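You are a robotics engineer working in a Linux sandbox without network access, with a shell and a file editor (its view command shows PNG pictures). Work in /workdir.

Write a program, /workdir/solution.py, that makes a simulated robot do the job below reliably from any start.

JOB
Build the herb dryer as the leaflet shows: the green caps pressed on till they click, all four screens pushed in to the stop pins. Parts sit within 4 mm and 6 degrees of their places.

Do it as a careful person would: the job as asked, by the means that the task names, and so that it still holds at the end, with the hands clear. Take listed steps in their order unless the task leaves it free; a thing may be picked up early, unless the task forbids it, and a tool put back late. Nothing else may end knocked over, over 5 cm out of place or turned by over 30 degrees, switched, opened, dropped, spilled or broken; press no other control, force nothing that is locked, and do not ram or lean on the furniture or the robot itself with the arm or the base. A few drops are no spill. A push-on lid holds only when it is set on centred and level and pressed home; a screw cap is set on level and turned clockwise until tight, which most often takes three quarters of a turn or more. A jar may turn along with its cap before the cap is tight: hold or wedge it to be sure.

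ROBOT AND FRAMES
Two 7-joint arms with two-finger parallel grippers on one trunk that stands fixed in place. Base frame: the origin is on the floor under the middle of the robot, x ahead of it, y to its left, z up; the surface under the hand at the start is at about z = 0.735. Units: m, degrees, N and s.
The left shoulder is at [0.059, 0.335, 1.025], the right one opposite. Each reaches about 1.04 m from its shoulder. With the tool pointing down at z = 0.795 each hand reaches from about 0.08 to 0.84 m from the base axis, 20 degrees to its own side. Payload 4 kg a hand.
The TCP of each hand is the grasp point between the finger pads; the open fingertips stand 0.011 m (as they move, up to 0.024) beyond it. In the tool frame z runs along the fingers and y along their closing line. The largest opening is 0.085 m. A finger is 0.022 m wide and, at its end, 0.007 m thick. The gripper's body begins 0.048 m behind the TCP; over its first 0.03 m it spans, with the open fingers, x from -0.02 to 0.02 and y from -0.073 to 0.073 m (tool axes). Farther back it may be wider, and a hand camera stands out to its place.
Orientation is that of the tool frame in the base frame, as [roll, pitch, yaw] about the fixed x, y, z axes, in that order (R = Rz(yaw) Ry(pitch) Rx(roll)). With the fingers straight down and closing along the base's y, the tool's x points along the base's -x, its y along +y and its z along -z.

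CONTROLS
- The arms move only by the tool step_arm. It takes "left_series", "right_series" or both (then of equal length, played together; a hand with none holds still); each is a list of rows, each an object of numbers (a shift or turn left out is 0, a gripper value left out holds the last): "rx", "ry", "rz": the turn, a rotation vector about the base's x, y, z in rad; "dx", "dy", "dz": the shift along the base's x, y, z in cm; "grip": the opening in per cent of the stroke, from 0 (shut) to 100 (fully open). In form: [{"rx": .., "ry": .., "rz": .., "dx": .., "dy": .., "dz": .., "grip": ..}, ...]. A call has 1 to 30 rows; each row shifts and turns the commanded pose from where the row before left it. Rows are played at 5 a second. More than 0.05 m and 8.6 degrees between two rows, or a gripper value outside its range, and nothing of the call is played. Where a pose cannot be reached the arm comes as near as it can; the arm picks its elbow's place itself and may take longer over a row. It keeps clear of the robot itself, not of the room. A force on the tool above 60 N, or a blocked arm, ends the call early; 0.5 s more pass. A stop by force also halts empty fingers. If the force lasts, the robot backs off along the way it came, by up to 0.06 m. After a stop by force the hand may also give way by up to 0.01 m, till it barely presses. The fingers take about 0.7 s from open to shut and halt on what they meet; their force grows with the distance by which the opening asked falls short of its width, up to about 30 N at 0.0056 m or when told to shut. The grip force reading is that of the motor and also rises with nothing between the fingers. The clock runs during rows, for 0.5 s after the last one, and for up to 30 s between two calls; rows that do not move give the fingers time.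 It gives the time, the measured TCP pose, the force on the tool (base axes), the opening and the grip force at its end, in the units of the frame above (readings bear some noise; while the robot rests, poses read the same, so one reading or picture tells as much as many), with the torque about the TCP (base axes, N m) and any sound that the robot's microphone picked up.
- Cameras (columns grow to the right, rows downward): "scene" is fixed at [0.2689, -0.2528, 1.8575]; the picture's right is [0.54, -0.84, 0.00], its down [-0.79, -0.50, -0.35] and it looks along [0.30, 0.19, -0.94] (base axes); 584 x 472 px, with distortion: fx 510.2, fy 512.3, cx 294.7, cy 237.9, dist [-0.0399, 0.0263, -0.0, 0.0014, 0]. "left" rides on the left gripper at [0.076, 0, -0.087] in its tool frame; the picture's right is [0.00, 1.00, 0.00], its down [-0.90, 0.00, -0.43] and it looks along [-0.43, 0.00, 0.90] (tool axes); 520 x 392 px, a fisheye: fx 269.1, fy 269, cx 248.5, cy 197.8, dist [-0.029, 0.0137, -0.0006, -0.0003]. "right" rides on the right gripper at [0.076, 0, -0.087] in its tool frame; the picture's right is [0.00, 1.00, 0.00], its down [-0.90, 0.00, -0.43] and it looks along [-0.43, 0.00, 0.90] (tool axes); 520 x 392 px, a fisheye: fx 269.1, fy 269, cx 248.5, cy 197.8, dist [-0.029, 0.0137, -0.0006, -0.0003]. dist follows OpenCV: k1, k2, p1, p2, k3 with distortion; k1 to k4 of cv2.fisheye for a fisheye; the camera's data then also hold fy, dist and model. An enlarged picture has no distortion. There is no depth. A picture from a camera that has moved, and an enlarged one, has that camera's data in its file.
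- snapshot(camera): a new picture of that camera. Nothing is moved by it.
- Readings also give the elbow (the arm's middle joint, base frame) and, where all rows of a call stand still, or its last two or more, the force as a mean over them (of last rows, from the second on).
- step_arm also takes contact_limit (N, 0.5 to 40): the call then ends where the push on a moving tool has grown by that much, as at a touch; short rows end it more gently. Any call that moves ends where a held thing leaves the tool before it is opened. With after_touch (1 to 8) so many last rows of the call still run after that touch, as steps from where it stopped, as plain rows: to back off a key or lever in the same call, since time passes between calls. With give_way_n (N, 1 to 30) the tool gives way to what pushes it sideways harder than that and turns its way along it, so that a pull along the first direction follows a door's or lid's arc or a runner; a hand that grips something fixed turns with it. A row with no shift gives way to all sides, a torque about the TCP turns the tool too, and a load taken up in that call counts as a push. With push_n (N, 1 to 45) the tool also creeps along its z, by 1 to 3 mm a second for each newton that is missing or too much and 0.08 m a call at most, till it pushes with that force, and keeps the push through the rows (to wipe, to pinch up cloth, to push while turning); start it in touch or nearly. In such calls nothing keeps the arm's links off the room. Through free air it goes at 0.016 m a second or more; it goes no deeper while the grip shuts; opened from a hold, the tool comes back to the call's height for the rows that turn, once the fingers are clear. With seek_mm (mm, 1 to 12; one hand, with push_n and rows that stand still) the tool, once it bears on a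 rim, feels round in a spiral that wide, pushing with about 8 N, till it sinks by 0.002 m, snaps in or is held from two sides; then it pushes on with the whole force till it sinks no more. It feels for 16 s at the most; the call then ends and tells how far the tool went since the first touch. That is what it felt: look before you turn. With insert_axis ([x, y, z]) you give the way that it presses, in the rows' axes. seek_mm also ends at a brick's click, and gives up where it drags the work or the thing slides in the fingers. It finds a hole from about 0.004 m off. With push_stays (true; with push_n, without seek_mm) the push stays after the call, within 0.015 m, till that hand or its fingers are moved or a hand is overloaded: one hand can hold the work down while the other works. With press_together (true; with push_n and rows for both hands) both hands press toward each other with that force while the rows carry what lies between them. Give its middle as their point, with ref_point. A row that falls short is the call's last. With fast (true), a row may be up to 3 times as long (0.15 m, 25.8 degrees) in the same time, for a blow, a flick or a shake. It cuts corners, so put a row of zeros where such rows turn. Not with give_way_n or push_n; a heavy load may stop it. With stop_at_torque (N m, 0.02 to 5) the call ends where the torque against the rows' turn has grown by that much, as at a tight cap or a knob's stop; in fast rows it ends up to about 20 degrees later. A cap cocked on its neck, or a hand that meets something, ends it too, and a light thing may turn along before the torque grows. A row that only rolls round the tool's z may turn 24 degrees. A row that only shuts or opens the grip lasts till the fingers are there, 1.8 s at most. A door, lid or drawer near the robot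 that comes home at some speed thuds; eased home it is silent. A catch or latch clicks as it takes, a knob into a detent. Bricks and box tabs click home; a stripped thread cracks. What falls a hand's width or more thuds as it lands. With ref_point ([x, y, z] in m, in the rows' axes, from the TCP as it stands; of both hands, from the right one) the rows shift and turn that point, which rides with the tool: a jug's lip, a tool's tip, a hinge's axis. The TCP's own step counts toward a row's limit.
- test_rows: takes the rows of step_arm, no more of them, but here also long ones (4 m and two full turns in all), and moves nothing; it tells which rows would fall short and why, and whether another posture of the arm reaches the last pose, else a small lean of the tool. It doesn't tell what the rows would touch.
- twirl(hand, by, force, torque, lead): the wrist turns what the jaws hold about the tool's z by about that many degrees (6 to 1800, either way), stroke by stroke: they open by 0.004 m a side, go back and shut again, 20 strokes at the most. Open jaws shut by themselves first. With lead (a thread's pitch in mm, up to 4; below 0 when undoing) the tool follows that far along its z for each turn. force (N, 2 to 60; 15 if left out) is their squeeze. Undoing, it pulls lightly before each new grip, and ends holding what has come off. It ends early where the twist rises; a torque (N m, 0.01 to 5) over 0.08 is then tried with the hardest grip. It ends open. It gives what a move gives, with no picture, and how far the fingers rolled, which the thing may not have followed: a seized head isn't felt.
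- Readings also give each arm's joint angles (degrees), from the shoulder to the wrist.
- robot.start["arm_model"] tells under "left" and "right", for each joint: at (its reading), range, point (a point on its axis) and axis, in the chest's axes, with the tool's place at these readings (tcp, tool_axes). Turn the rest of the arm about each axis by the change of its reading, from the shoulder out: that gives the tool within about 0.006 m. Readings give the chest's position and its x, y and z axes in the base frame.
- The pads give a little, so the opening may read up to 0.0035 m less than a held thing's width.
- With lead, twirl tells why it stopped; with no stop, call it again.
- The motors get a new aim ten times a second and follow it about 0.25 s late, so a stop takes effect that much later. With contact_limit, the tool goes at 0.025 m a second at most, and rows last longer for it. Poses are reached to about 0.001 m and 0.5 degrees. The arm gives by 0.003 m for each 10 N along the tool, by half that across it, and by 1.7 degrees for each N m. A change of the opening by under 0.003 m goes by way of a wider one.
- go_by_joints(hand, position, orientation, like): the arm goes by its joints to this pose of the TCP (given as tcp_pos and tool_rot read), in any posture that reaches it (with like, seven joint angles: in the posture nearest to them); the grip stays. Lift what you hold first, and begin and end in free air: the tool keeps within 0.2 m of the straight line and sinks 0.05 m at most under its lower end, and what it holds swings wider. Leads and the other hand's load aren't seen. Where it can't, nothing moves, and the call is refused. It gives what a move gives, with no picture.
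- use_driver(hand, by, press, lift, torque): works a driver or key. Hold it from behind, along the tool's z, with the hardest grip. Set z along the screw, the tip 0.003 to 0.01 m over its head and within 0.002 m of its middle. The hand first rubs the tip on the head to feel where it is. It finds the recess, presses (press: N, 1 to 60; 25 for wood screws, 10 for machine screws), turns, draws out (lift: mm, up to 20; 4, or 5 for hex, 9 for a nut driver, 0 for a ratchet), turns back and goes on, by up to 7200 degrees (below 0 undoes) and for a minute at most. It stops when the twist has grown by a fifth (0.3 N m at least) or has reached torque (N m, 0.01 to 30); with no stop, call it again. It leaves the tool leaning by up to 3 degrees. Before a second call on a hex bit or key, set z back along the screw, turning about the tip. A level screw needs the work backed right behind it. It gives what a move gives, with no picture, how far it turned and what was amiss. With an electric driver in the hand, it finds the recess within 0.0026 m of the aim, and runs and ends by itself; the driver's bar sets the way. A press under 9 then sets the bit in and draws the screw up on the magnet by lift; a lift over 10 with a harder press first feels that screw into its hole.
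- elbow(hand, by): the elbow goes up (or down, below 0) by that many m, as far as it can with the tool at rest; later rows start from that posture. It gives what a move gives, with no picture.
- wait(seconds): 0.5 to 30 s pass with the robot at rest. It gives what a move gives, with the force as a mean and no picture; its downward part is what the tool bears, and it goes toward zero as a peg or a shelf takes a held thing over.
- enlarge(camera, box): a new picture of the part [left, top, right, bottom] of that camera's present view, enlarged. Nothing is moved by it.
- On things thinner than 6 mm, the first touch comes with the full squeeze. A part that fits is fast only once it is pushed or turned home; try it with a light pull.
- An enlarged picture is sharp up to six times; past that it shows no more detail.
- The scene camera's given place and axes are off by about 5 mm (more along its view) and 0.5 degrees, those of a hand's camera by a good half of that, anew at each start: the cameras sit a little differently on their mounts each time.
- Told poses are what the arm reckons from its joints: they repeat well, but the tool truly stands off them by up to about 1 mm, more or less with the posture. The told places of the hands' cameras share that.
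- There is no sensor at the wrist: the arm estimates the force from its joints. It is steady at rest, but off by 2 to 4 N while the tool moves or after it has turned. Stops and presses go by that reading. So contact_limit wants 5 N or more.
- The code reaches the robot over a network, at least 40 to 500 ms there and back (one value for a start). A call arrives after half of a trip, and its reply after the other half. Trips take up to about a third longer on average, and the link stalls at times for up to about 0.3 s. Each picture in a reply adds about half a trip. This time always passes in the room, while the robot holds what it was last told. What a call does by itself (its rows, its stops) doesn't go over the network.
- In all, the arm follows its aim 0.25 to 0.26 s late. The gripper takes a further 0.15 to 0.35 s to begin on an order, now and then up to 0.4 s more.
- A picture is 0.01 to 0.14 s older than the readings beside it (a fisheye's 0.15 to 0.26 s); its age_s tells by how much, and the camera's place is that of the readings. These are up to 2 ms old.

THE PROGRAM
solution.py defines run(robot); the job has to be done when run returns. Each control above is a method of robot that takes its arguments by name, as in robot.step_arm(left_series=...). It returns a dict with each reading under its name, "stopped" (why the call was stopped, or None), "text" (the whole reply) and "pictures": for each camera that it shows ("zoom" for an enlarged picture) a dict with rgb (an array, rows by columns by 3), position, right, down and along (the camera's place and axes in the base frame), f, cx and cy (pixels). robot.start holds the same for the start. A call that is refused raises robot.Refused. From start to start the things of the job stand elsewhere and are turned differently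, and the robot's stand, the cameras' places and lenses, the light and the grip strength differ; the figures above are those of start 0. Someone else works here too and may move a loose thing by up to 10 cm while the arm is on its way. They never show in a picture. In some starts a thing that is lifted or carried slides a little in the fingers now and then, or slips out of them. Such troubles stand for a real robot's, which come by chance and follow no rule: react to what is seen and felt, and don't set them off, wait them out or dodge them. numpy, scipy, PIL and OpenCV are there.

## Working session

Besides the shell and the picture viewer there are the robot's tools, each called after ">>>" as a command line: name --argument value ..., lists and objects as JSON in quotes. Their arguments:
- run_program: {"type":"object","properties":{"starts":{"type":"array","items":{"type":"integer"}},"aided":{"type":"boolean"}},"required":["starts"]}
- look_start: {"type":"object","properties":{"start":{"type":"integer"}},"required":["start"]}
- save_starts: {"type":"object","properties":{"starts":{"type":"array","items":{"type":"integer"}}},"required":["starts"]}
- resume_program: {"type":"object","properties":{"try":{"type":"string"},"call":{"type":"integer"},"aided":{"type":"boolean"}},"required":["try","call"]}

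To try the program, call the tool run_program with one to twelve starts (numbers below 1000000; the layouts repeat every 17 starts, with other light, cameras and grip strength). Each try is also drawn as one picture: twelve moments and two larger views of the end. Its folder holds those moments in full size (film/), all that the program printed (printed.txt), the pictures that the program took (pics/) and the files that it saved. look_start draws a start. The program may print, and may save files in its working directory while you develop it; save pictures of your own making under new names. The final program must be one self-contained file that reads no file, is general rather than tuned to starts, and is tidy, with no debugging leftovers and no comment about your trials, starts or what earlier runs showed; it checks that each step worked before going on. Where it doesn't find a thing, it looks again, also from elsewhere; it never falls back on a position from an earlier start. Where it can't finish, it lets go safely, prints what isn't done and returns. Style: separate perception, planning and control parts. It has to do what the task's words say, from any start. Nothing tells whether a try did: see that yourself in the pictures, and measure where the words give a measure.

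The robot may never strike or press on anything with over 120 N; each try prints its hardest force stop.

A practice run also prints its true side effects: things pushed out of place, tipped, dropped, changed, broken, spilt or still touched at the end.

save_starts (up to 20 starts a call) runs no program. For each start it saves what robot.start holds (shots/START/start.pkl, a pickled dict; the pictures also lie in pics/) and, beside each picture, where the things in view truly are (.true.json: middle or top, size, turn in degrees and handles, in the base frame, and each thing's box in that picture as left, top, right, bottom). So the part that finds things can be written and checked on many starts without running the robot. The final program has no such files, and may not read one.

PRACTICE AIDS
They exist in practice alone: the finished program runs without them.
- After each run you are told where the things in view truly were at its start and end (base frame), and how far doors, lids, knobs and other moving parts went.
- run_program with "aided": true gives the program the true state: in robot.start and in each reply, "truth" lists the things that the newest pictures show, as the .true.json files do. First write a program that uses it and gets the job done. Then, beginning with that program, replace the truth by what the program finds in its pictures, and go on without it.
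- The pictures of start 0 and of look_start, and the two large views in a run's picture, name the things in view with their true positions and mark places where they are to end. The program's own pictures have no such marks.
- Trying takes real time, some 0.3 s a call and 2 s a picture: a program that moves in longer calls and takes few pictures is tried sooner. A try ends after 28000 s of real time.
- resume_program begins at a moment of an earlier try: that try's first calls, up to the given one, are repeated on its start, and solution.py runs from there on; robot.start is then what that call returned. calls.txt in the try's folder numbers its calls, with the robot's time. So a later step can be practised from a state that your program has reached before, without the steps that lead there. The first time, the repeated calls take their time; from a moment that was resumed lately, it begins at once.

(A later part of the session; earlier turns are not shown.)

View /workdir/pics/a.png

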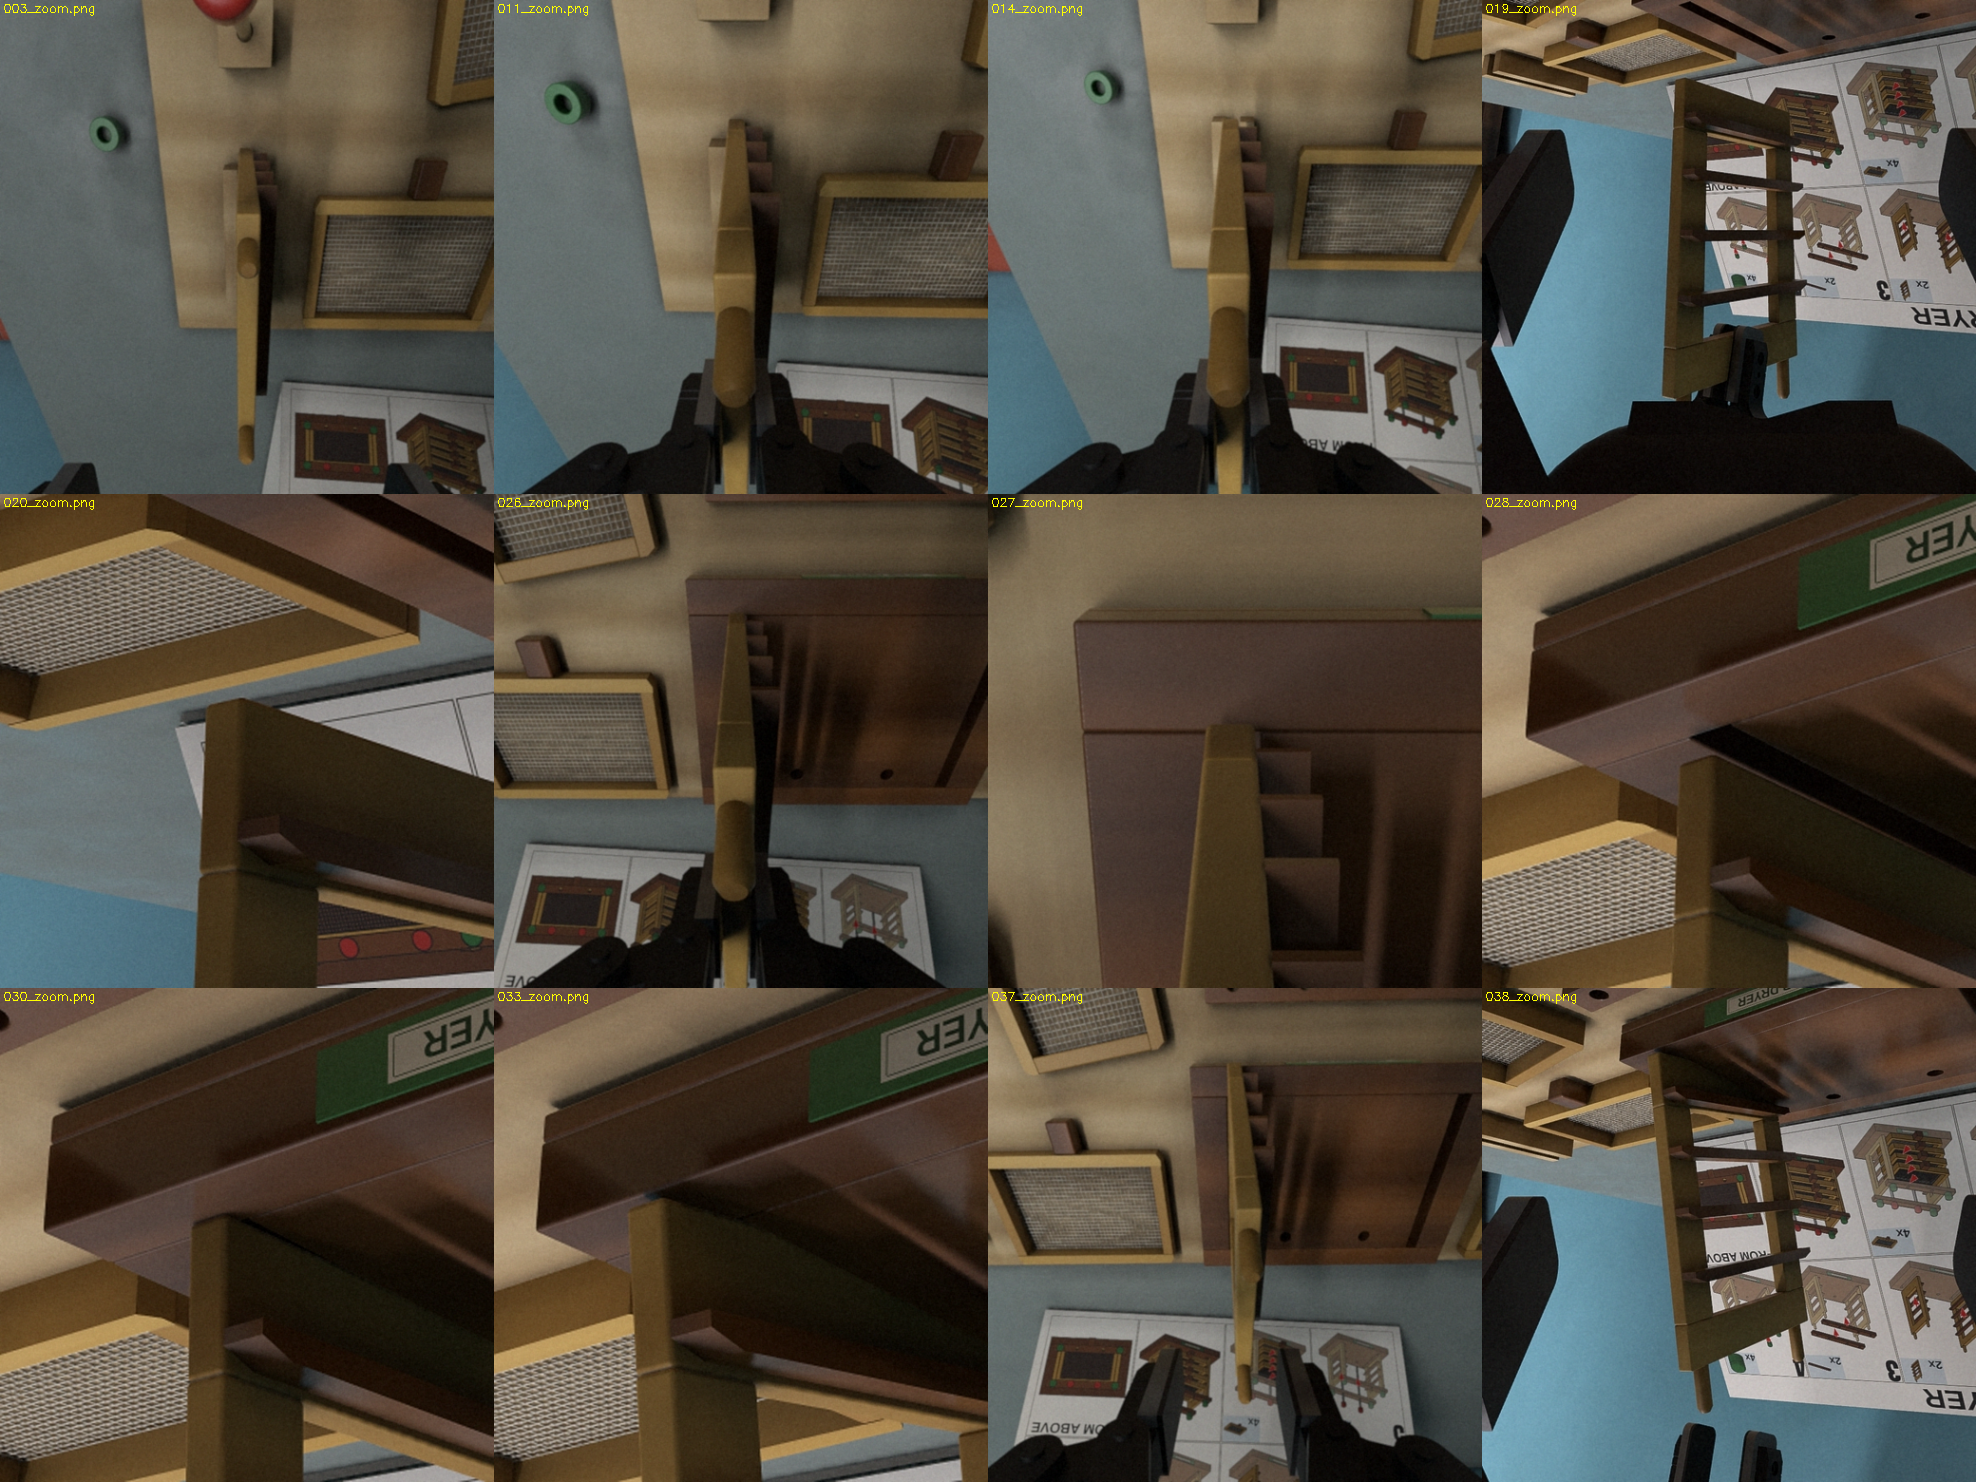

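```bash
cd /workdir && ls && wc -l src/*.py && cat src/a_geometry.py
```

```text
D.npy
ana.py
dev.py
e1.py
e2.py
e3.py
mont.py
pics
runs
shots
solution.py
src
start0
t1.py
t2.py
t3.py
t4.py
tt.py
xlib.py
  273 src/a_geometry.py
  172 src/b_fit.py
   80 src/d_kin.py
  525 total
"""Builds the herb dryer: side frames, top rails, caps, stop pins, then the four screens.

The file has five parts: geometry (poses and the shapes of the kit), perception (finding and
measuring parts in the hand cameras), planning (grasps, postures, free paths), control (moving
one arm) and the job itself. Poses are 4 x 4 matrices in the robot's base frame, lengths are in
metres and angles in degrees; only the tables of shapes are in millimetres.
"""
import functools
import itertools
from collections import namedtuple

import cv2
import numpy as np
from scipy.optimize import least_squares
from scipy.spatial.transform import Rotation

# ======================================================================================
# Geometry
# ======================================================================================

MM = 0.001
UP = np.array([0.0, 0.0, 1.0])
HANDS = ("left", "right")


def norm(v):
    return np.linalg.norm(v, axis=-1)


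def unit(v):
    return v / np.maximum(norm(v), 1e-12)[..., None]


def shift(x=0.0, y=0.0, z=0.0):
    pose = np.eye(4)
    pose[:3, 3] = x, y, z
    return pose


def turn(axes, degrees):
    pose = np.eye(4)
    pose[:3, :3] = Rotation.from_euler(axes, degrees, degrees=True).as_matrix()
    return pose


def inv(pose):
    return np.linalg.inv(pose)


def apply(pose, points):
    """Maps points by one pose, or a list of points by each pose of a stack."""
    offset = pose[:3, 3] if pose.ndim == 2 else pose[..., None, :3, 3]
    return np.asarray(points, float) @ np.swapaxes(pose[..., :3, :3], -1, -2) + offset


def from_twist(twist):
    """The pose for a shift and a rotation vector (rad), given as six numbers."""
    pose = shift(*twist[:3])
    pose[:3, :3] = Rotation.from_rotvec(twist[3:]).as_matrix()
    return pose


def to_twist(pose):
    return np.r_[pose[:3, 3], Rotation.from_matrix(pose[:3, :3]).as_rotvec()]


def step_between(start, end):
    """The shift and the rotation vector, in base axes, that lead from one pose to another."""
    spin = Rotation.from_matrix(end[:3, :3] @ start[:3, :3].T).as_rotvec()
    return np.r_[end[:3, 3] - start[:3, 3], spin]


def stepped(pose, step):
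    """The pose after such a step."""
    result = from_twist(step) @ pose
    result[:3, 3] = pose[:3, 3] + step[:3]
    return result


def angle_between(a, b):
    return np.degrees(np.arccos(np.clip(np.sum(unit(a) * unit(b), axis=-1), -1, 1)))


def heading(v):
    return np.degrees(np.arctan2(v[1], v[0]))


def along(point, axis):
    """A pose at the point whose z runs along the axis."""
    tilt = angle_between(axis, UP)
    return shift(*point) @ turn("ZYZ", [heading(axis), tilt, -heading(axis)])


def ring(x, y, z, radius, count=48):
    a = np.linspace(0, 2 * np.pi, count + 1)
    return np.c_[x + radius * np.cos(a), y + radius * np.sin(a), np.full(count + 1, float(z))]


def rectangle(x0, x1, y0, y1, z):
    return [(x0, y0, z), (x1, y0, z), (x1, y1, z), (x0, y1, z), (x0, y0, z)]


def lathe(x, y, profile):
    """The vertices of a turned piece with the given (radius, height) profile."""
    return np.vstack([ring(x, y, z, radius) for radius, z in profile])


def fillet(radius, z, size):
    """The profile of a rounded rim: an upper one for a size above 0, else a lower one."""
    return [(radius - abs(size) * (1 - np.cos(a)), z - size * (1 - np.sin(a)))
            for a in np.linspace(0, np.pi / 2, 6)]


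class Shape:
    """A rigid form. Its volume is made of boxes (x0, x1, y0, y1, z0, z1) and upright rods
    (x, y, z0, z1, radius); it is recognised by sharp edges and by the outlines of round pieces."""

    def __init__(self, name, boxes=(), rods=(), edges=(), rounds=()):
        self.name = name
        self.boxes = np.array(boxes, float).reshape(-1, 3, 2) * MM
        self.rods = np.array(rods, float).reshape(-1, 5) * MM
        segments = [pair for line in edges for pair in zip(line[:-1], line[1:])]
        self.segments = np.array(segments, float).reshape(-1, 2, 3) * MM
        self.rounds = [np.array(vertices, float) * MM for vertices in rounds]
        self.surface = self._surface_points(10 * MM)
        self.low, self.high = self.surface.min(0), self.surface.max(0)
        self.middle = (self.low + self.high) / 2

    def _surface_points(self, spacing):
        def span(a, b):
            return np.linspace(a, b, int(np.ceil((b - a) / spacing)) + 1)

        points = []
        for box in self.boxes:
            grid = np.stack(np.meshgrid(*[span(*ends) for ends in box]), -1).reshape(-1, 3)
            points.append(grid[np.isclose(grid[..., None], box).any((1, 2))])
        for x, y, z0, z1, radius in self.rods:
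            count = max(8, int(2 * np.pi * radius / spacing))
            points += [ring(x, y, z, radius, count)[1:] for z in span(z0, z1)]
        return np.vstack(points)

    def distance(self, points):
        """The signed distance of each point from the volume."""
        gaps = [np.abs(points - box.mean(1)) - np.ptp(box, axis=1) / 2 for box in self.boxes]
        gaps += [np.c_[norm(points[:, :2] - (x, y)) - radius,
                       np.abs(points[:, 2] - (z0 + z1) / 2) - (z1 - z0) / 2]
                 for x, y, z0, z1, radius in self.rods]
        return np.min([norm(np.maximum(g, 0)) + np.minimum(g.max(1), 0) for g in gaps], axis=0)

    def hides(self, points, eye, skin=0.25 * MM):
        """Tells for each point whether its line of sight to the eye enters the volume."""
        ray = eye - points + 1e-12
        hidden = np.zeros(len(points), bool)
        for box in self.boxes:
            t = (box + (skin, -skin) - points[..., None]) / ray[..., None]
            enter, leave = t.min(2).max(1), t.max(2).min(1)
            hidden |= (enter > 0) & (enter < leave) & (leave < 1)
        for x, y, z0, z1, radius in self.rods:
            t = (np.array([z0 + skin, z1 - skin]) - points[:, 2:]) / ray[:, 2:]
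            offset, speed = points[:, :2] - (x, y), norm(ray[:, :2])
            nearest = -np.sum(offset * ray[:, :2], axis=1) / speed ** 2
            miss = norm(offset + nearest[:, None] * ray[:, :2])
            half = np.sqrt(np.maximum((radius - skin) ** 2 - miss ** 2, 0)) / speed
            enter = np.maximum(t.min(1), nearest - half)
            leave = np.minimum(t.max(1), nearest + half)
            hidden |= (enter > 0) & (enter < leave) & (leave < 1)
        return hidden

    def outline(self, eye):
        """The line segments that can show as edges from the eye."""
        segments = [self.segments]
        for vertices in self.rounds:
            local = apply(inv(along(eye, vertices.mean(0) - eye)), vertices)
            flat = (1000 * local[:, :2] / local[:, 2:]).astype(np.float32)
            corners = vertices[cv2.convexHull(flat, returnPoints=False)[:, 0]]
            segments.append(np.stack([corners, np.roll(corners, -1, axis=0)], axis=1))
        return np.vstack(segments)


class Body:
    """A shape at a pose."""

    def __init__(self, shape, pose):
        self.shape, self.pose = shape, pose

    @property
    def middle(self):
        return apply(self.pose, self.shape.middle)

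    @property
    def surface(self):
        return apply(self.pose, self.shape.surface)


# The base's frame lies in the middle of its top face, with x from the label to the pin holes.
BASE = Shape(
    "base", boxes=[(-78, 78, -110, 110, -26, 0)],
    edges=[rectangle(-78, 78, -110, 110, 0), rectangle(-61, 61, 76, 86, 0),
           rectangle(-61, 61, -86, -76, 0), ring(48, 35, 0, 5), ring(48, -35, 0, 5)])

# A side frame stands on its origin, with the runners toward its +y.
RUNNER_TOPS = (27.5, 59.5, 91.5, 123.5)
FRAME = Shape(
    "side frame",
    boxes=[(-60, 60, -4.5, 4.5, 0, 29), (-60, 60, -4.5, 4.5, 143, 164.7),
           (-60, -38.2, -4.5, 4.5, 0, 164.7), (38.2, 60, -4.5, 4.5, 0, 164.7)]
    + [(-x, x, 4, 13.5, z - 6, z - drop) for z in RUNNER_TOPS for x, drop in ((60, 3), (52, 0))],
    rods=[(x, 0, 164, 186, 4) for x in (-48.2, 48.2)],
    edges=[[(-x, y, z0), (-x, y, z1), (x, y, z1), (x, y, z0), (-x, y, z0)]
           for y in (-4.45, 4.45) for x, z0, z1 in ((60, 0, 164.7), (38.2, 29, 143))]
    + [[(x, -4.5, z), (x, 4.5, z)] for x in (-60, 60) for z in (0, 164.7)]
    + [rectangle(-60, 60, 4.5, 13.5, z - 6) for z in RUNNER_TOPS]
    + [[(-60, 13.5, z - 6), (-60, 13.5, z - 3), (-52, 13.5, z), (52, 13.5, z), (60, 13.5, z - 3),
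        (60, 13.5, z - 6)] for z in RUNNER_TOPS]
    + [[(-60, 13.5, z - 3), (-60, 4.5, z - 3), (-52, 4.5, z), (52, 4.5, z), (60, 4.5, z - 3),
        (60, 13.5, z - 3)] for z in RUNNER_TOPS]
    + [ring(x, 0, 187, 2.5) for x in (-48.2, 48.2)],
    rounds=[lathe(x, 0, [(4, 164.8), (4, 184.7), (2.5, 187)]) for x in (-48.2, 48.2)])

# A rail's origin is its middle; it runs along y.
RAIL = Shape(
    "top rail", boxes=[(-10, 10, -98, 98, -6, 6)],
    edges=[rectangle(-10, 10, -98, 98, z) for z in (-6, 6)]
    + [[(x, y, -6), (x, y, 6)] for x in (-10, 10) for y in (-98, 98)]
    + [ring(0, y, z, 5.1) for y in (-81, -35, 35, 81) for z in (-6, 6)])

# A cap's origin is its middle; its mouth faces -z.
CAP = Shape(
    "green cap", rods=[(0, 0, -9, 9, 9.5)], edges=[ring(0, 0, -9, 4.8)],
    rounds=[lathe(0, 0, fillet(9.5, -9, -0.5) + fillet(9.5, 9, 2))])

# A pin's origin is its tip.
PIN = Shape(
    "stop pin", rods=[(0, 0, 0, 176, 3.5), (0, 0, 175, 191, 9)],
    rounds=[lathe(0, 0, [(2, 0), (3.5, 3), (3.5, 175)]),
            lathe(0, 0, [(9, 175)] + fillet(9, 191, 2))])

# A screen's origin is the middle of its underside; the handle points along -x.
SCREEN_RIM = [(-50, -72), (-42, -75), (42, -75), (50, -72), (50, 72), (42, 75), (-42, 75),
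              (-50, 72), (-50, -72)]
SCREEN = Shape(
    "screen",
    boxes=[(-50, -41, -72, 72, 0, 16), (41, 50, -72, 72, 0, 16), (-43, 43, -75, -66, 0, 16),
           (-43, 43, 66, 75, 0, 16), (-43, 43, -68, 68, 0, 2), (-74, -49, -8.5, 8.5, 0, 16)],
    edges=[[(x, y, z) for x, y in SCREEN_RIM] for z in (0, 16)]
    + [rectangle(-41, 41, -66, 66, 16)],
    rounds=[np.vstack([lathe(x, y, fillet(1.5, 0, -1.5) + fillet(1.5, 16, 1.5))[::3]
                       for x in (-72.5, -51.5) for y in (-7, 7)])])


def fingertip(gap):
    """How far the fingertips stand beyond the TCP at this opening."""
    return np.sqrt(0.05715 ** 2 - (gap / 2 - 0.005) ** 2) - 0.033


@functools.lru_cache(maxsize=None)
def gripper_shape(gap_mm):
    """The hand with its cameras and the wrist, in the tool frame."""
    half, tip = gap_mm / 2, fingertip(gap_mm * MM) / MM
    finger = [(11, half, half + 7, tip - 38, tip), (11, half + 6, half + 14, tip - 38, tip - 6),
              (18, half, half + 31, tip - 52, tip - 32),
              (19, min(half, 14), max(half + 32, 56), -50, tip - 50)]
    return Shape(
        "gripper",
        boxes=[(-x, x, *sorted((side * y0, side * y1)), z0, z1)
               for side in (-1, 1) for x, y0, y1, z0, z1 in finger]
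        + [(-20, 20, -73, 73, -95, -48), (60, 98, -15, 15, -116, -76), (35, 62, -8, 8, -125, -100),
           (35, 80, -48, 48, -162, -128), (-57, -32, -15, 15, -120, -77)],
        rods=[(0, 0, -270, -88, 38)])


def gripper(gap):
    return gripper_shape(int(round(np.clip(gap / MM, 0, 85))))
```

```bash
cd /workdir && cat src/b_fit.py src/d_kin.py
```

```text
# ======================================================================================
# Perception
# ======================================================================================

Fit = namedtuple("Fit", "pose support information")


class View:
    """An undistorted picture, the camera's pose and the gripper that stands in it."""

    def __init__(self, picture, pose, gripper):
        self.rgb = np.asarray(picture["rgb"], np.float32)
        self.focal, self.centre = picture["f"], np.array([picture["cx"], picture["cy"]])
        self.size = np.array(self.rgb.shape[1::-1])
        self.pose, self.gripper = pose, gripper
        self._slopes = {}

    @property
    def eye(self):
        return self.pose[:3, 3]

    def project(self, points):
        local = apply(inv(self.pose), points)
        return self.focal * local[..., :2] / np.maximum(local[..., 2:], 1e-3) + self.centre

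    def contains(self, pixels, border=3):
        return np.all((pixels > border) & (pixels < self.size - 1 - border), axis=-1)

    def sees(self, points, bodies):
        """Tells which points are in the picture and hidden by neither the bodies nor the hand."""
        seen = self.contains(self.project(points))
        for body in [*bodies, self.gripper]:
            to_body = inv(body.pose)
            seen[seen] = ~body.shape.hides(apply(to_body, points[seen]), apply(to_body, self.eye))
        return seen

    def slopes(self, blur):
        """Relative contrast of brightness and of two colour differences, along columns and rows."""
        if blur not in self._slopes:
            mix = np.array([[1, 1, 1], [3, -3, 0], [1.5, 1.5, -3]], np.float32) / 3
            image = cv2.GaussianBlur(self.rgb @ mix.T, (0, 0), blur)
            level = cv2.GaussianBlur(image[..., 0], (0, 0), 4 * blur + 4)[..., None] + 15
            gain = 2.5 * np.hypot(blur, 1) / 8 / level
            self._slopes[blur] = [(cv2.Sobel(image, -1, *order) * gain).astype(np.float32)
                                  for order in ((1, 0), (0, 1))]
        return self._slopes[blur]


def sample(image, pixels):
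    pixels = pixels.astype(np.float32)
    return cv2.remap(image, pixels[..., 0], pixels[..., 1], cv2.INTER_CUBIC)


class EdgeProbes:
    """Short scans across the edges that a body should show, `reach` to either side.

    points: where each scan crosses its edge; normals: the direction in space that it measures;
    pixel: what one pixel spans there; response: the edge strength (0 to 1) along the scan."""

    STEPS = 24

    def __init__(self, body, views, others, reach):
        scans = [self._scan(body, view, others, reach) for view in views]
        self.points, self.normals, self.pixel, self.step, self.response = (
            np.concatenate(column) for column in zip(*scans))

    def _scan(self, body, view, others, reach):
        ends = apply(body.pose, body.shape.outline(apply(inv(body.pose), view.eye)))
        runs = ends[:, 1] - ends[:, 0]
        sight = unit(ends.mean(1) - view.eye)
        spans = np.r_[0, np.cumsum(norm(np.cross(runs, sight)) + 1e-9)]
        marks = np.arange(0.0003, spans[-1], np.clip(spans[-1] / 500, 0.0006, 0.002))
        place = np.interp(marks, spans, np.arange(len(spans)))
        index = place.astype(int)
        points = ends[index, 0] + (place - index)[:, None] * runs[index]
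        seen = view.sees(points, [body, *others])
        points, tangents = points[seen], unit(runs[index[seen]])
        if not len(points):
            return points, points, np.zeros(0), np.zeros(0), np.zeros((0, 2 * self.STEPS + 1))
        normals = unit(np.cross(tangents, points - view.eye))
        pixels = view.project(points)
        lengthwise = unit(view.project(points + 1e-4 * tangents) - pixels)
        across = lengthwise[:, ::-1] * (1, -1)
        scale = np.sum((view.project(points + 1e-4 * normals) - pixels) * across, axis=1) / 1e-4
        pixel = 1 / np.abs(scale)
        step = np.maximum(reach, 3 * pixel) / self.STEPS
        offsets = np.outer(step * scale, np.arange(-self.STEPS, self.STEPS + 1))
        scan = pixels[:, None] + offsets[..., None] * across[:, None]
        blur = 0.9 * 2 ** np.clip(np.round(np.log2(np.median(step / pixel))), 0, 3)
        slope = np.stack([sample(image, scan) for image in view.slopes(blur)], axis=-1)
        strength = np.maximum(norm(np.einsum("nkcd,nd->nkc", slope, across))
                              - norm(np.einsum("nkcd,nd->nkc", slope, lengthwise)), 0)
        return points, normals, pixel, step, strength / (strength + 0.15)

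    def jacobian(self, frame):
        """How far each edge moves along its normal for a twist of the body about the frame."""
        normals = self.normals @ frame[:3, :3]
        return np.c_[normals, np.cross(apply(inv(frame), self.points), normals)]

    def best_twist(self, frame, spread):
        """Searches the twists within the spread for the one that lays most edges on edges."""
        rng = np.random.default_rng(0)
        moves = (self.jacobian(frame) / self.step[:, None]).astype(np.float32)
        rows = np.arange(len(moves))
        best = np.zeros((1, 6))
        for width, blur in ((1.0, 3.0), (0.4, 2.0), (0.2, 1.2), (0.1, 0.8), (0.04, 0.8)):
            response = cv2.GaussianBlur(self.response, (15, 1), blur)
            response[:, 0] = response[:, -1] = response.mean(1)
            twists = best[rng.integers(len(best), size=1500)]
            twists = np.vstack([best, twists + rng.normal(size=twists.shape) * spread * width])
            columns = (twists.astype(np.float32) @ moves.T + self.STEPS + 0.5).astype(np.int32)
            score = response[rows, np.clip(columns, 0, 2 * self.STEPS)].mean(1)
            score -= 0.001 * np.sum((twists / spread) ** 2, axis=1)
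            best = twists[np.argsort(-score)[:25]]
        return best[0]

    def nearest_edges(self):
        """The offset and the strength of the clearest edge near the middle of each scan."""
        before, here, after = self.response[:, :-2], self.response[:, 1:-1], self.response[:, 2:]
        columns = np.arange(1 - self.STEPS, self.STEPS)
        peaks = np.where((here > before) & (here >= after), here, 0)
        best = np.argmax(peaks / (1 + (2.5 * columns / self.STEPS) ** 2), axis=1)
        at = np.arange(len(best)), best
        between = (after[at] - before[at]) / np.maximum(2 * here[at] - before[at] - after[at], 1e-6)
        return (columns[best] + np.clip(between / 2, -1, 1)) * self.step, peaks[at]


def leeway(mm, degrees):
    """The spread of a twist: shifts along and turns about a frame's three axes."""
    return np.r_[np.ones(3) * mm * MM, np.ones(3) * np.radians(degrees)]


def fit_body(body, views, others, spread, frame=None):
    """Moves a body, by about the spread at most, till its edges lie on those in the views.

    The spread is taken about the frame (the body's own if left out); the other bodies may hide
    edges. The result's support is the share of the expected edges that were found."""
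    frame = body.pose if frame is None else frame
    twist, information, support = np.zeros(6), np.zeros((6, 6)), 0.0

    def moved():
        return Body(body.shape, frame @ from_twist(twist) @ inv(frame) @ body.pose)

    def probe(reach):
        return EdgeProbes(moved(), views, others, reach)

    probes = probe(MM)
    if len(probes.points) < 20:
        return Fit(body.pose, 0.0, information)
    reach = np.clip(2.5 * np.percentile(norm(probes.jacobian(frame) * spread), 80), 2 * MM, 0.04)
    search = spread
    while reach > 1.9 * MM and len((probes := probe(reach)).points) >= 20:
        twist = to_twist(from_twist(probes.best_twist(frame, search)) @ from_twist(twist))
        reach, search = reach / 3, search / 3
    for reach in (2 * MM, 1.2 * MM, 0.8 * MM, 0.8 * MM):
        probes = probe(reach)
        if len(probes.points) < 20:
            return Fit(body.pose, 0.0, information)
        offsets, strength = probes.nearest_edges()
        jacobian, change = probes.jacobian(frame), np.zeros(6)
        noise = np.hypot(0.4 * probes.pixel, 0.12 * MM)
        for slack in (3.0, 2.0, 1.5, 1.5):
            misfit = (offsets - jacobian @ change) / (slack * noise)
            weights = strength ** 2 / (1 + misfit ** 2) / noise ** 2 * 0.2
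            information = jacobian.T @ (weights[:, None] * jacobian)
            change = np.linalg.solve(information + np.diag(spread ** -2),
                                     jacobian.T @ (weights * offsets) - twist / spread ** 2)
        twist = to_twist(from_twist(change) @ from_twist(twist))
        support = np.mean((strength > 0.3) & (np.abs(offsets - jacobian @ change) < 2.5 * noise))
    return Fit(moved().pose, support, information)


# ======================================================================================
# Planning
# ======================================================================================

def rotations(axis, angles):
    """A stack of rotation matrices about one axis."""
    flat = Rotation.from_euler(axis, np.reshape(angles, (-1, 1)), degrees=True).as_matrix()
    return flat.reshape(*np.shape(angles), 3, 3)


def zyz_angles(r, sign):
    """The angles of three joints that turn about z, y and z, with the given sign of the bend."""
    return np.degrees(np.stack([np.arctan2(sign * r[..., 1, 2], sign * r[..., 0, 2]),
                                sign * np.arccos(np.clip(r[..., 2, 2], -1, 1)),
                                np.arctan2(sign * r[..., 2, 1], -sign * r[..., 2, 0])], axis=-1))


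def triad(z, y):
    x = unit(np.cross(y, z))
    return np.stack(np.broadcast_arrays(x, np.cross(unit(z), x), unit(z)), axis=-1)


class Kinematics:
    """One arm: a ball-jointed shoulder, an elbow and a ball-jointed wrist."""

    SWIVELS = np.radians(np.arange(-80, 81, 10))

    def __init__(self, model, chest):
        unbend, axes, points = np.eye(4), [], []
        for axis, point, angle in zip(model["axis"], np.array(model["point"]), model["at"]):
            axes.append(unbend[:3, :3] @ axis)
            points.append(apply(unbend, point))
            back = from_twist(np.r_[0, 0, 0, -np.radians(angle) * unit(np.array(axis))])
            unbend = unbend @ shift(*point) @ back @ shift(*-point)
        self.signs = np.sign(np.sum(axes, axis=1))
        self.limits = np.array(model["range"], float)
        self.shoulder = points[1] + chest
        self.upper_arm, self.forearm = points[3] - points[1], points[5] - points[3]
        self.hand_length = norm(apply(unbend, model["tcp"]) - points[5])
        self.tool_axes = np.round(unbend[:3, :3] @ np.array(model["tool_axes"]).T)

    def forward(self, joints):
        """The tool's pose, the elbow and the wrist for one posture or a stack of them."""
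        links = list(itertools.accumulate(
            (rotations(axis, joints[..., k] * self.signs[k]) for k, axis in enumerate("zyzyzyz")),
            np.matmul))
        elbow = self.shoulder + links[2] @ self.upper_arm
        wrist = elbow + links[3] @ self.forearm
        tool = np.zeros(joints.shape[:-1] + (4, 4)) + np.eye(4)
        tool[..., :3, :3] = links[6] @ self.tool_axes
        tool[..., :3, 3] = wrist + self.hand_length * tool[..., :3, 2]
        return tool, elbow, wrist

    def inverse(self, tools):
        """All sampled postures for each tool pose, and how many degrees each has to spare."""
        span = tools[:, :3, 3] - self.hand_length * tools[:, :3, 2] - self.shoulder
        lengths = norm(self.upper_arm) ** 2 + norm(self.forearm) ** 2
        cosine = (norm(span) ** 2 - lengths) / (2 * self.upper_arm[2] * self.forearm[2])
        bend = np.degrees(np.arccos(np.clip(cosine, -1, 1)))
        elbow = rotations("y", bend)
        folded = triad(self.upper_arm + elbow @ self.forearm, np.array([0.0, 1.0, 0.0]))
        level = unit(np.cross(UP, span))
        hinge = (level[:, None] * np.cos(self.SWIVELS)[:, None]
                 + np.cross(unit(span), level)[:, None] * np.sin(self.SWIVELS)[:, None])
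        shoulder = triad(span[:, None], hinge) @ np.swapaxes(folded, 1, 2)[:, None]
        wrist = (np.swapaxes(shoulder @ elbow[:, None], 2, 3)
                 @ (tools[:, :3, :3] @ self.tool_axes.T)[:, None])
        bends = np.broadcast_to(bend[:, None, None], shoulder.shape[:2] + (1,))
        forward = np.where(shoulder[..., 0, 2] - shoulder[..., 2, 0] > 0, 1, -1)
        joints = self.signs * np.concatenate([
            np.concatenate([zyz_angles(shoulder, forward), bends, zyz_angles(wrist, sign)], axis=-1)
            for sign in (1, -1)], axis=1)
        return joints, self.spare(joints)

    def spare(self, joints):
        """The least distance of any joint from its stop, or of the elbow from being straight."""
        room = np.minimum(joints - self.limits[:, 0], self.limits[:, 1] - joints)
        return np.minimum(room.min(-1), joints[..., 3] / 2 - 10)
```

```bash
cd /workdir && cat xlib.py dev.py ana.py mont.py e3.py t1.py tt.py
```

```text
import numpy as np, pickle, time
from scipy.spatial.transform import Rotation as Ro
DOWN=np.diag([-1.,1,-1])
def rot(ax,deg): return Ro.from_euler(ax,deg,degrees=True).as_matrix()
class X:
    def __init__(s,robot):
        s.r=robot; s.last=robot.start; s.log=[]
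    def pose(s,h):
        return np.array(s.last[h+'_tcp_pos']),Ro.from_euler('xyz',s.last[h+'_tool_rot'],degrees=True).as_matrix()
    def rows(s,h,dp,rv,n,grip=None,**kw):
        row=dict(dx=dp[0]*100/n,dy=dp[1]*100/n,dz=dp[2]*100/n,rx=rv[0]/n,ry=rv[1]/n,rz=rv[2]/n)
        row={k:float(v) for k,v in row.items()}
        if grip is not None: row['grip']=grip
        while n>0:
            s.last=s.r.step_arm(**{h+'_series':[row]*min(n,30)},**kw); n-=30
            if s.last['stopped']: break
        s.show(h); return s.last
    def show(s,h):
        l=s.last
        extra=[x for x in l['text'].split('\n') if not x.startswith(('left_','right_','chest','clock','left joints','right joints'))]
        print(l['clock'],h,l[h+'_tcp_pos'],l[h+'_tool_rot'],'F',l[h+'_contact_force'],'T',l[h+'_torque'],'gap',l[h+'_finger_gap'],l[h+'_grasp_force'],'q',l[h+'_joint angles'],'el',l[h+'_elbow'],extra)
    def go(s,h,p,R=None,step=0.03,grip=None,**kw):
        p0,R0=s.pose(h)
        rv=np.zeros(3) if R is None else Ro.from_matrix(R@R0.T).as_rotvec()
        dp=np.array(p)-p0
        n=int(max(1,np.ceil(np.linalg.norm(dp)/step),np.ceil(np.linalg.norm(rv)/0.12)))
        return s.rows(h,dp,rv,n,grip,**kw)
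    def grip(s,h,g): return s.rows(h,np.zeros(3),np.zeros(3),1,g)
    def snap(s,c):
        r=s.r.snapshot(camera=c); s.log.append((c,None,r)); return r['pictures'][c]
    def zoom(s,c,box):
        r=s.r.enlarge(camera=c,box=[int(v) for v in box]); s.log.append((c,box,r)); return r['pictures']['zoom']
    def save(s): pickle.dump(s.log,open('log.pkl','wb'))
    def campose(s,h):
        p,R=s.pose(h)
        return p+R@np.array([0.076,0,-0.0865]),R@np.array([[0,1,0],[-0.9026,0,-0.4305],[-0.4305,0,0.9026]]).T
    def zoom_at(s,h,c,r):
        o,C=s.campose(h)
        v=C.T@(np.array(c)-o); d=np.linalg.norm(v); th=np.arccos(v[2]/d); u=v[:2]/np.linalg.norm(v[:2])*th*(1-0.029*th**2)*269+[248.5,197.8]
        k=269*r/d
        return s.zoom(h,[max(0,u[0]-k),max(0,u[1]-k),min(520,u[0]+k),min(392,u[1]+k)])
    def view(s,h,target,dist,yaw,elev,off=10):
        """camera on the side given by yaw (0: toward robot), looking down by elev at target, off deg above its axis"""
        tilt=90-elev-25.5+off
        R=rot('z',yaw)@rot('y',-tilt)@DOWN
        d=rot('z',yaw)@np.array([np.cos(np.radians(elev)),0,-np.sin(np.radians(elev))])
        p=np.array(target)-d*dist-R@np.array([0.076,0,-0.0865])
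        print('view tcp',p.round(3))
        return s.go(h,p,R)
import glob,time
from ana import *
for f in sorted(glob.glob('/workdir/src/*.py')): exec(compile(open(f).read(),f,'exec'))
def told(p):
    T=np.eye(4);T[:3,:3]=Rotation.from_matrix(np.array([p['right'],p['down'],p['along']]).T).as_matrix();T[:3,3]=p['position'];return T
FAR=Body(CAP,shift(9,9,9))
def draw(view,bodies,others=(),s=2,gamma=0.7,text=''):
    im=(255*(view.rgb[...,::-1]/255)**gamma).astype(np.uint8);im=cv2.resize(im,None,fx=s,fy=s,interpolation=cv2.INTER_CUBIC)
    for b in bodies:
        pr=EdgeProbes(b,[view],[o for o in others if o is not b],0.001)
        if not len(pr.points): continue
        o,st=pr.nearest_edges();ok=(st>0.3)&(np.abs(o)<2.5*np.hypot(0.4*pr.pixel,0.00012))
        for u,k in zip((view.project(pr.points)+0.5)*s-0.5,ok): cv2.circle(im,tuple(int(round(a*16)) for a in u),16,(0,255,0) if k else (0,0,255),-1,cv2.LINE_AA,4)
    cv2.putText(im,text,(5,25),0,0.7,(0,255,255),2)
    return im
def pp(T): return f"{np.round(T[:3,3]*1000,2)} {np.round(Rotation.from_matrix(T[:3,:3]).as_euler('xyz',degrees=True),2)}"
import pickle,numpy as np,cv2
from mont import mont
np.set_printoptions(precision=4,suppress=True,linewidth=200)
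def load(r):
    L=pickle.load(open(f'runs/{r}/log.pkl','rb'))
    out=[]
    for c,box,rep in L:
        p=dict(rep['pictures']['zoom' if box is not None else c]);p['cam']=c;p['rep']=rep;out.append(p)
    return out
def lab(im,t):
    im=np.ascontiguousarray(im[...,::-1]);cv2.putText(im,str(t),(5,30),0,1,(0,255,255),2);return im
def proj(p,X):
    C=np.array([p['right'],p['down'],p['along']]);v=(X-p['position'])@C.T
    return np.stack([p['f']*v[...,0]/v[...,2]+p['cx'],p['f']*v[...,1]/v[...,2]+p['cy']],-1)
def rect(p,o,u,v,ur,vr,s=4,gamma=0.6,grid=10):
    a=np.arange(ur[0],ur[1],1/s);b=np.arange(vr[1],vr[0],-1/s)
    A,B=np.meshgrid(a,b);X=np.array(o)+A[...,None]*np.array(u)/1e3+B[...,None]*np.array(v)/1e3
    m=proj(p,X).astype(np.float32)
    im=cv2.remap(p['rgb'][...,::-1].copy(),m[...,0],m[...,1],cv2.INTER_CUBIC)
    im=(255*(im/255.)**gamma).astype(np.uint8);g=im.copy()
    for k in range(int(np.ceil(ur[0]/grid))*grid,ur[1],grid):
        x=int((k-ur[0])*s);cv2.line(g,(x,0),(x,9999),(255,255,0),1)
    for k in range(int(np.ceil(vr[0]/grid))*grid,vr[1],grid):
        y=int((vr[1]-k)*s);cv2.line(g,(0,y),(9999,y),(255,255,0),1)
    im=cv2.addWeighted(im,0.8,g,0.2,0)
    for k in range(int(np.ceil(ur[0]/grid))*grid,ur[1],grid): cv2.putText(im,str(k),(int((k-ur[0])*s)-8,12),0,0.35,(0,255,255),1)
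    for k in range(int(np.ceil(vr[0]/grid))*grid,vr[1],grid): cv2.putText(im,str(k),(0,int((vr[1]-k)*s)+4),0,0.35,(0,255,255),1)
    return im
import sys,cv2,numpy as np
def mont(files,out,cols=2,scale=1.0):
    ims=[cv2.imread(f) if isinstance(f,str) else f for f in files]
    ims=[cv2.resize(i,None,fx=scale,fy=scale,interpolation=cv2.INTER_CUBIC if scale>1 else cv2.INTER_AREA) for i in ims]
    h=max(i.shape[0] for i in ims);w=max(i.shape[1] for i in ims)
    rows=(len(ims)+cols-1)//cols
    M=np.zeros((h*rows,w*cols,3),np.uint8)
    for k,i in enumerate(ims):
        M[k//cols*h:k//cols*h+i.shape[0],k%cols*w:k%cols*w+i.shape[1]]=i
        if isinstance(files[k],str): cv2.putText(M,files[k].split('/')[-1],(k%cols*w+3,k//cols*h+12),0,0.4,(0,255,255),1)
    cv2.imwrite(out,M)
if __name__=='__main__':
    mont(sys.argv[4:],sys.argv[1],int(sys.argv[2]),float(sys.argv[3]))
def run(robot):
    x=X(robot);st=robot.start
    K={h:Kinematics(st['arm_model'][h],np.array(st['chest position'])) for h in HANDS}
    def jump(h,T,sw=8):
        q,sp=K[h].inverse(T[None]);q=q[0,sw];print('want',pp(T),q.round(1),sp[0,sw])
        x.last=robot.go_by_joints(hand=h,position=T[:3,3].tolist(),orientation=Rotation.from_matrix(T[:3,:3]).as_euler('xyz',degrees=True).tolist(),like=q.tolist());x.show(h)
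    def pp(T): return f"{np.round(T[:3,3],4)} {np.round(Rotation.from_matrix(T[:3,:3]).as_euler('xyz',degrees=True),2)}"
    def go(h,T,**kw):
        print('want',pp(T));x.go(h,T[:3,3],T[:3,:3],**kw)
    DN=turn('y',180)
    h='right'
    F=shift(0.6307,-0.4236,0.744)@turn('x',-1.28)
    G=shift(0,0,0.140)@turn('y',-15)@DN@shift(0,0,-0.024)
    jump(h,shift(0,0,0.09)@F@G);x.zoom_at(h,apply(F,[0,0,0.1]),0.11)
    jump(h,shift(0,0,0.09)@F@G,10)
    jump(h,shift(0,0,0.08)@F@G,8)
    go(h,F@G,grip=40,step=0.015);go(h,F@G)
    x.grip(h,0);x.zoom(h,[110,20,390,300])
    go(h,shift(0,0,0.07)@F@G,step=0.01);x.zoom(h,[110,20,390,300])
    S=shift(0.6201,-0.0836-0.081,0.769)
    jump(h,shift(0,0,0.05)@S@G)
    jump('left',shift(0.43,-0.02,0.90)@turn('z',-35)@turn('y',-45)@DN)
    x.zoom_at('left',apply(S,[0,0,0.12]),0.13);x.zoom_at('left',apply(S,[-0.05,0,0.055]),0.03)
    for k in range(4): go(h,shift(0,0,0.006)@S@G,step=0.01)
    x.zoom(h,[110,20,390,300]);x.zoom_at(h,apply(S,[-0.055,0,0.0]),0.04)
    x.zoom_at('left',apply(S,[-0.05,0,0.0]),0.03)
    go(h,shift(0,0,-0.026)@S@G,step=0.002,contact_limit=8)
    x.zoom_at('left',apply(S,[-0.05,0,0.0]),0.03)
    x.rows(h,np.zeros(3),np.zeros(3),3,push_n=10,seek_mm=3,insert_axis=[0,0,-1])
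    x.zoom_at('left',apply(S,[-0.05,0,0.0]),0.03)
    x.rows(h,np.array([0,0,0.003]),np.zeros(3),2)
    x.grip(h,40);x.rows(h,np.array([0,0,0.07]),np.zeros(3),5)
    x.zoom(h,[110,20,390,300]);x.zoom_at('left',apply(S,[0,0,0.08]),0.13)
    x.save()
from dev import *
L=load('005_start0')
groups=[[0,1,2,3,4],[6,7,8,9,10],[11],[12]]
B0=shift(0.621,-0.084,0.77)
fits=[];ims=[]
for g in groups+[[0],[6]]:
    V=[View(L[i],told(L[i]),FAR) for i in g];t=time.time()
    f=fit_body(Body(BASE,B0),V,[],leeway(4,0.7));print(g,pp(f.pose),f.support,time.time()-t, np.sqrt(np.diag(inv(f.information)))*[1e3,1e3,1e3,57,57,57])
    fits.append((V[0].pose,f));ims.append(draw(V[0],[Body(BASE,f.pose)],s=1.5))
def res(x):
    D=from_twist(x[:6]);B=B0@from_twist(np.r_[x[6:9],0,0,x[9]]);r=[x[:6]/leeway(3,0.4)]
    for C,f in fits[:4]:
        e=to_twist(inv(B)@C@D@inv(C)@f.pose);cov=inv(f.information)+np.diag(leeway(0.3,0.05)**2)
        r.append(np.linalg.cholesky(inv(cov)).T@e)
    return np.concatenate(r)
s=least_squares(res,np.zeros(10),x_scale=1e-3);print(pp(from_twist(s.x[:6])),s.x[6:]*1e3,s.fun.reshape(-1,6))
D=from_twist(s.x[:6]);np.save('D.npy',D)
for C,f in fits: print(pp(C@D@inv(C)@f.pose))
mont(ims[:4],'pics/a.png',2)
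import json,sys,pickle
for s in range(17):
    T={}
    for c in ['scene','left','right']:
        for t in json.load(open(f'shots/{s}/pics/000_{c}.true.json'))['things']:
            T[(t['name'],tuple(t['centre']))]=t
    st=pickle.load(open(f'shots/{s}/start.pkl','rb'))
    print('==',s,st['left_tcp_pos'],st['right_tcp_pos'],st['pictures']['scene']['position'],st['chest position'])
    for k in sorted(T):
        t=T[k]; print('  ',t['name'],t['centre'],t['size'],t['yaw'],t['tilt'],t['foot_top_z'],{a:b for a,b in t.items() if a not in('name','centre','size','yaw','tilt','foot_top_z','box')} or '')
```

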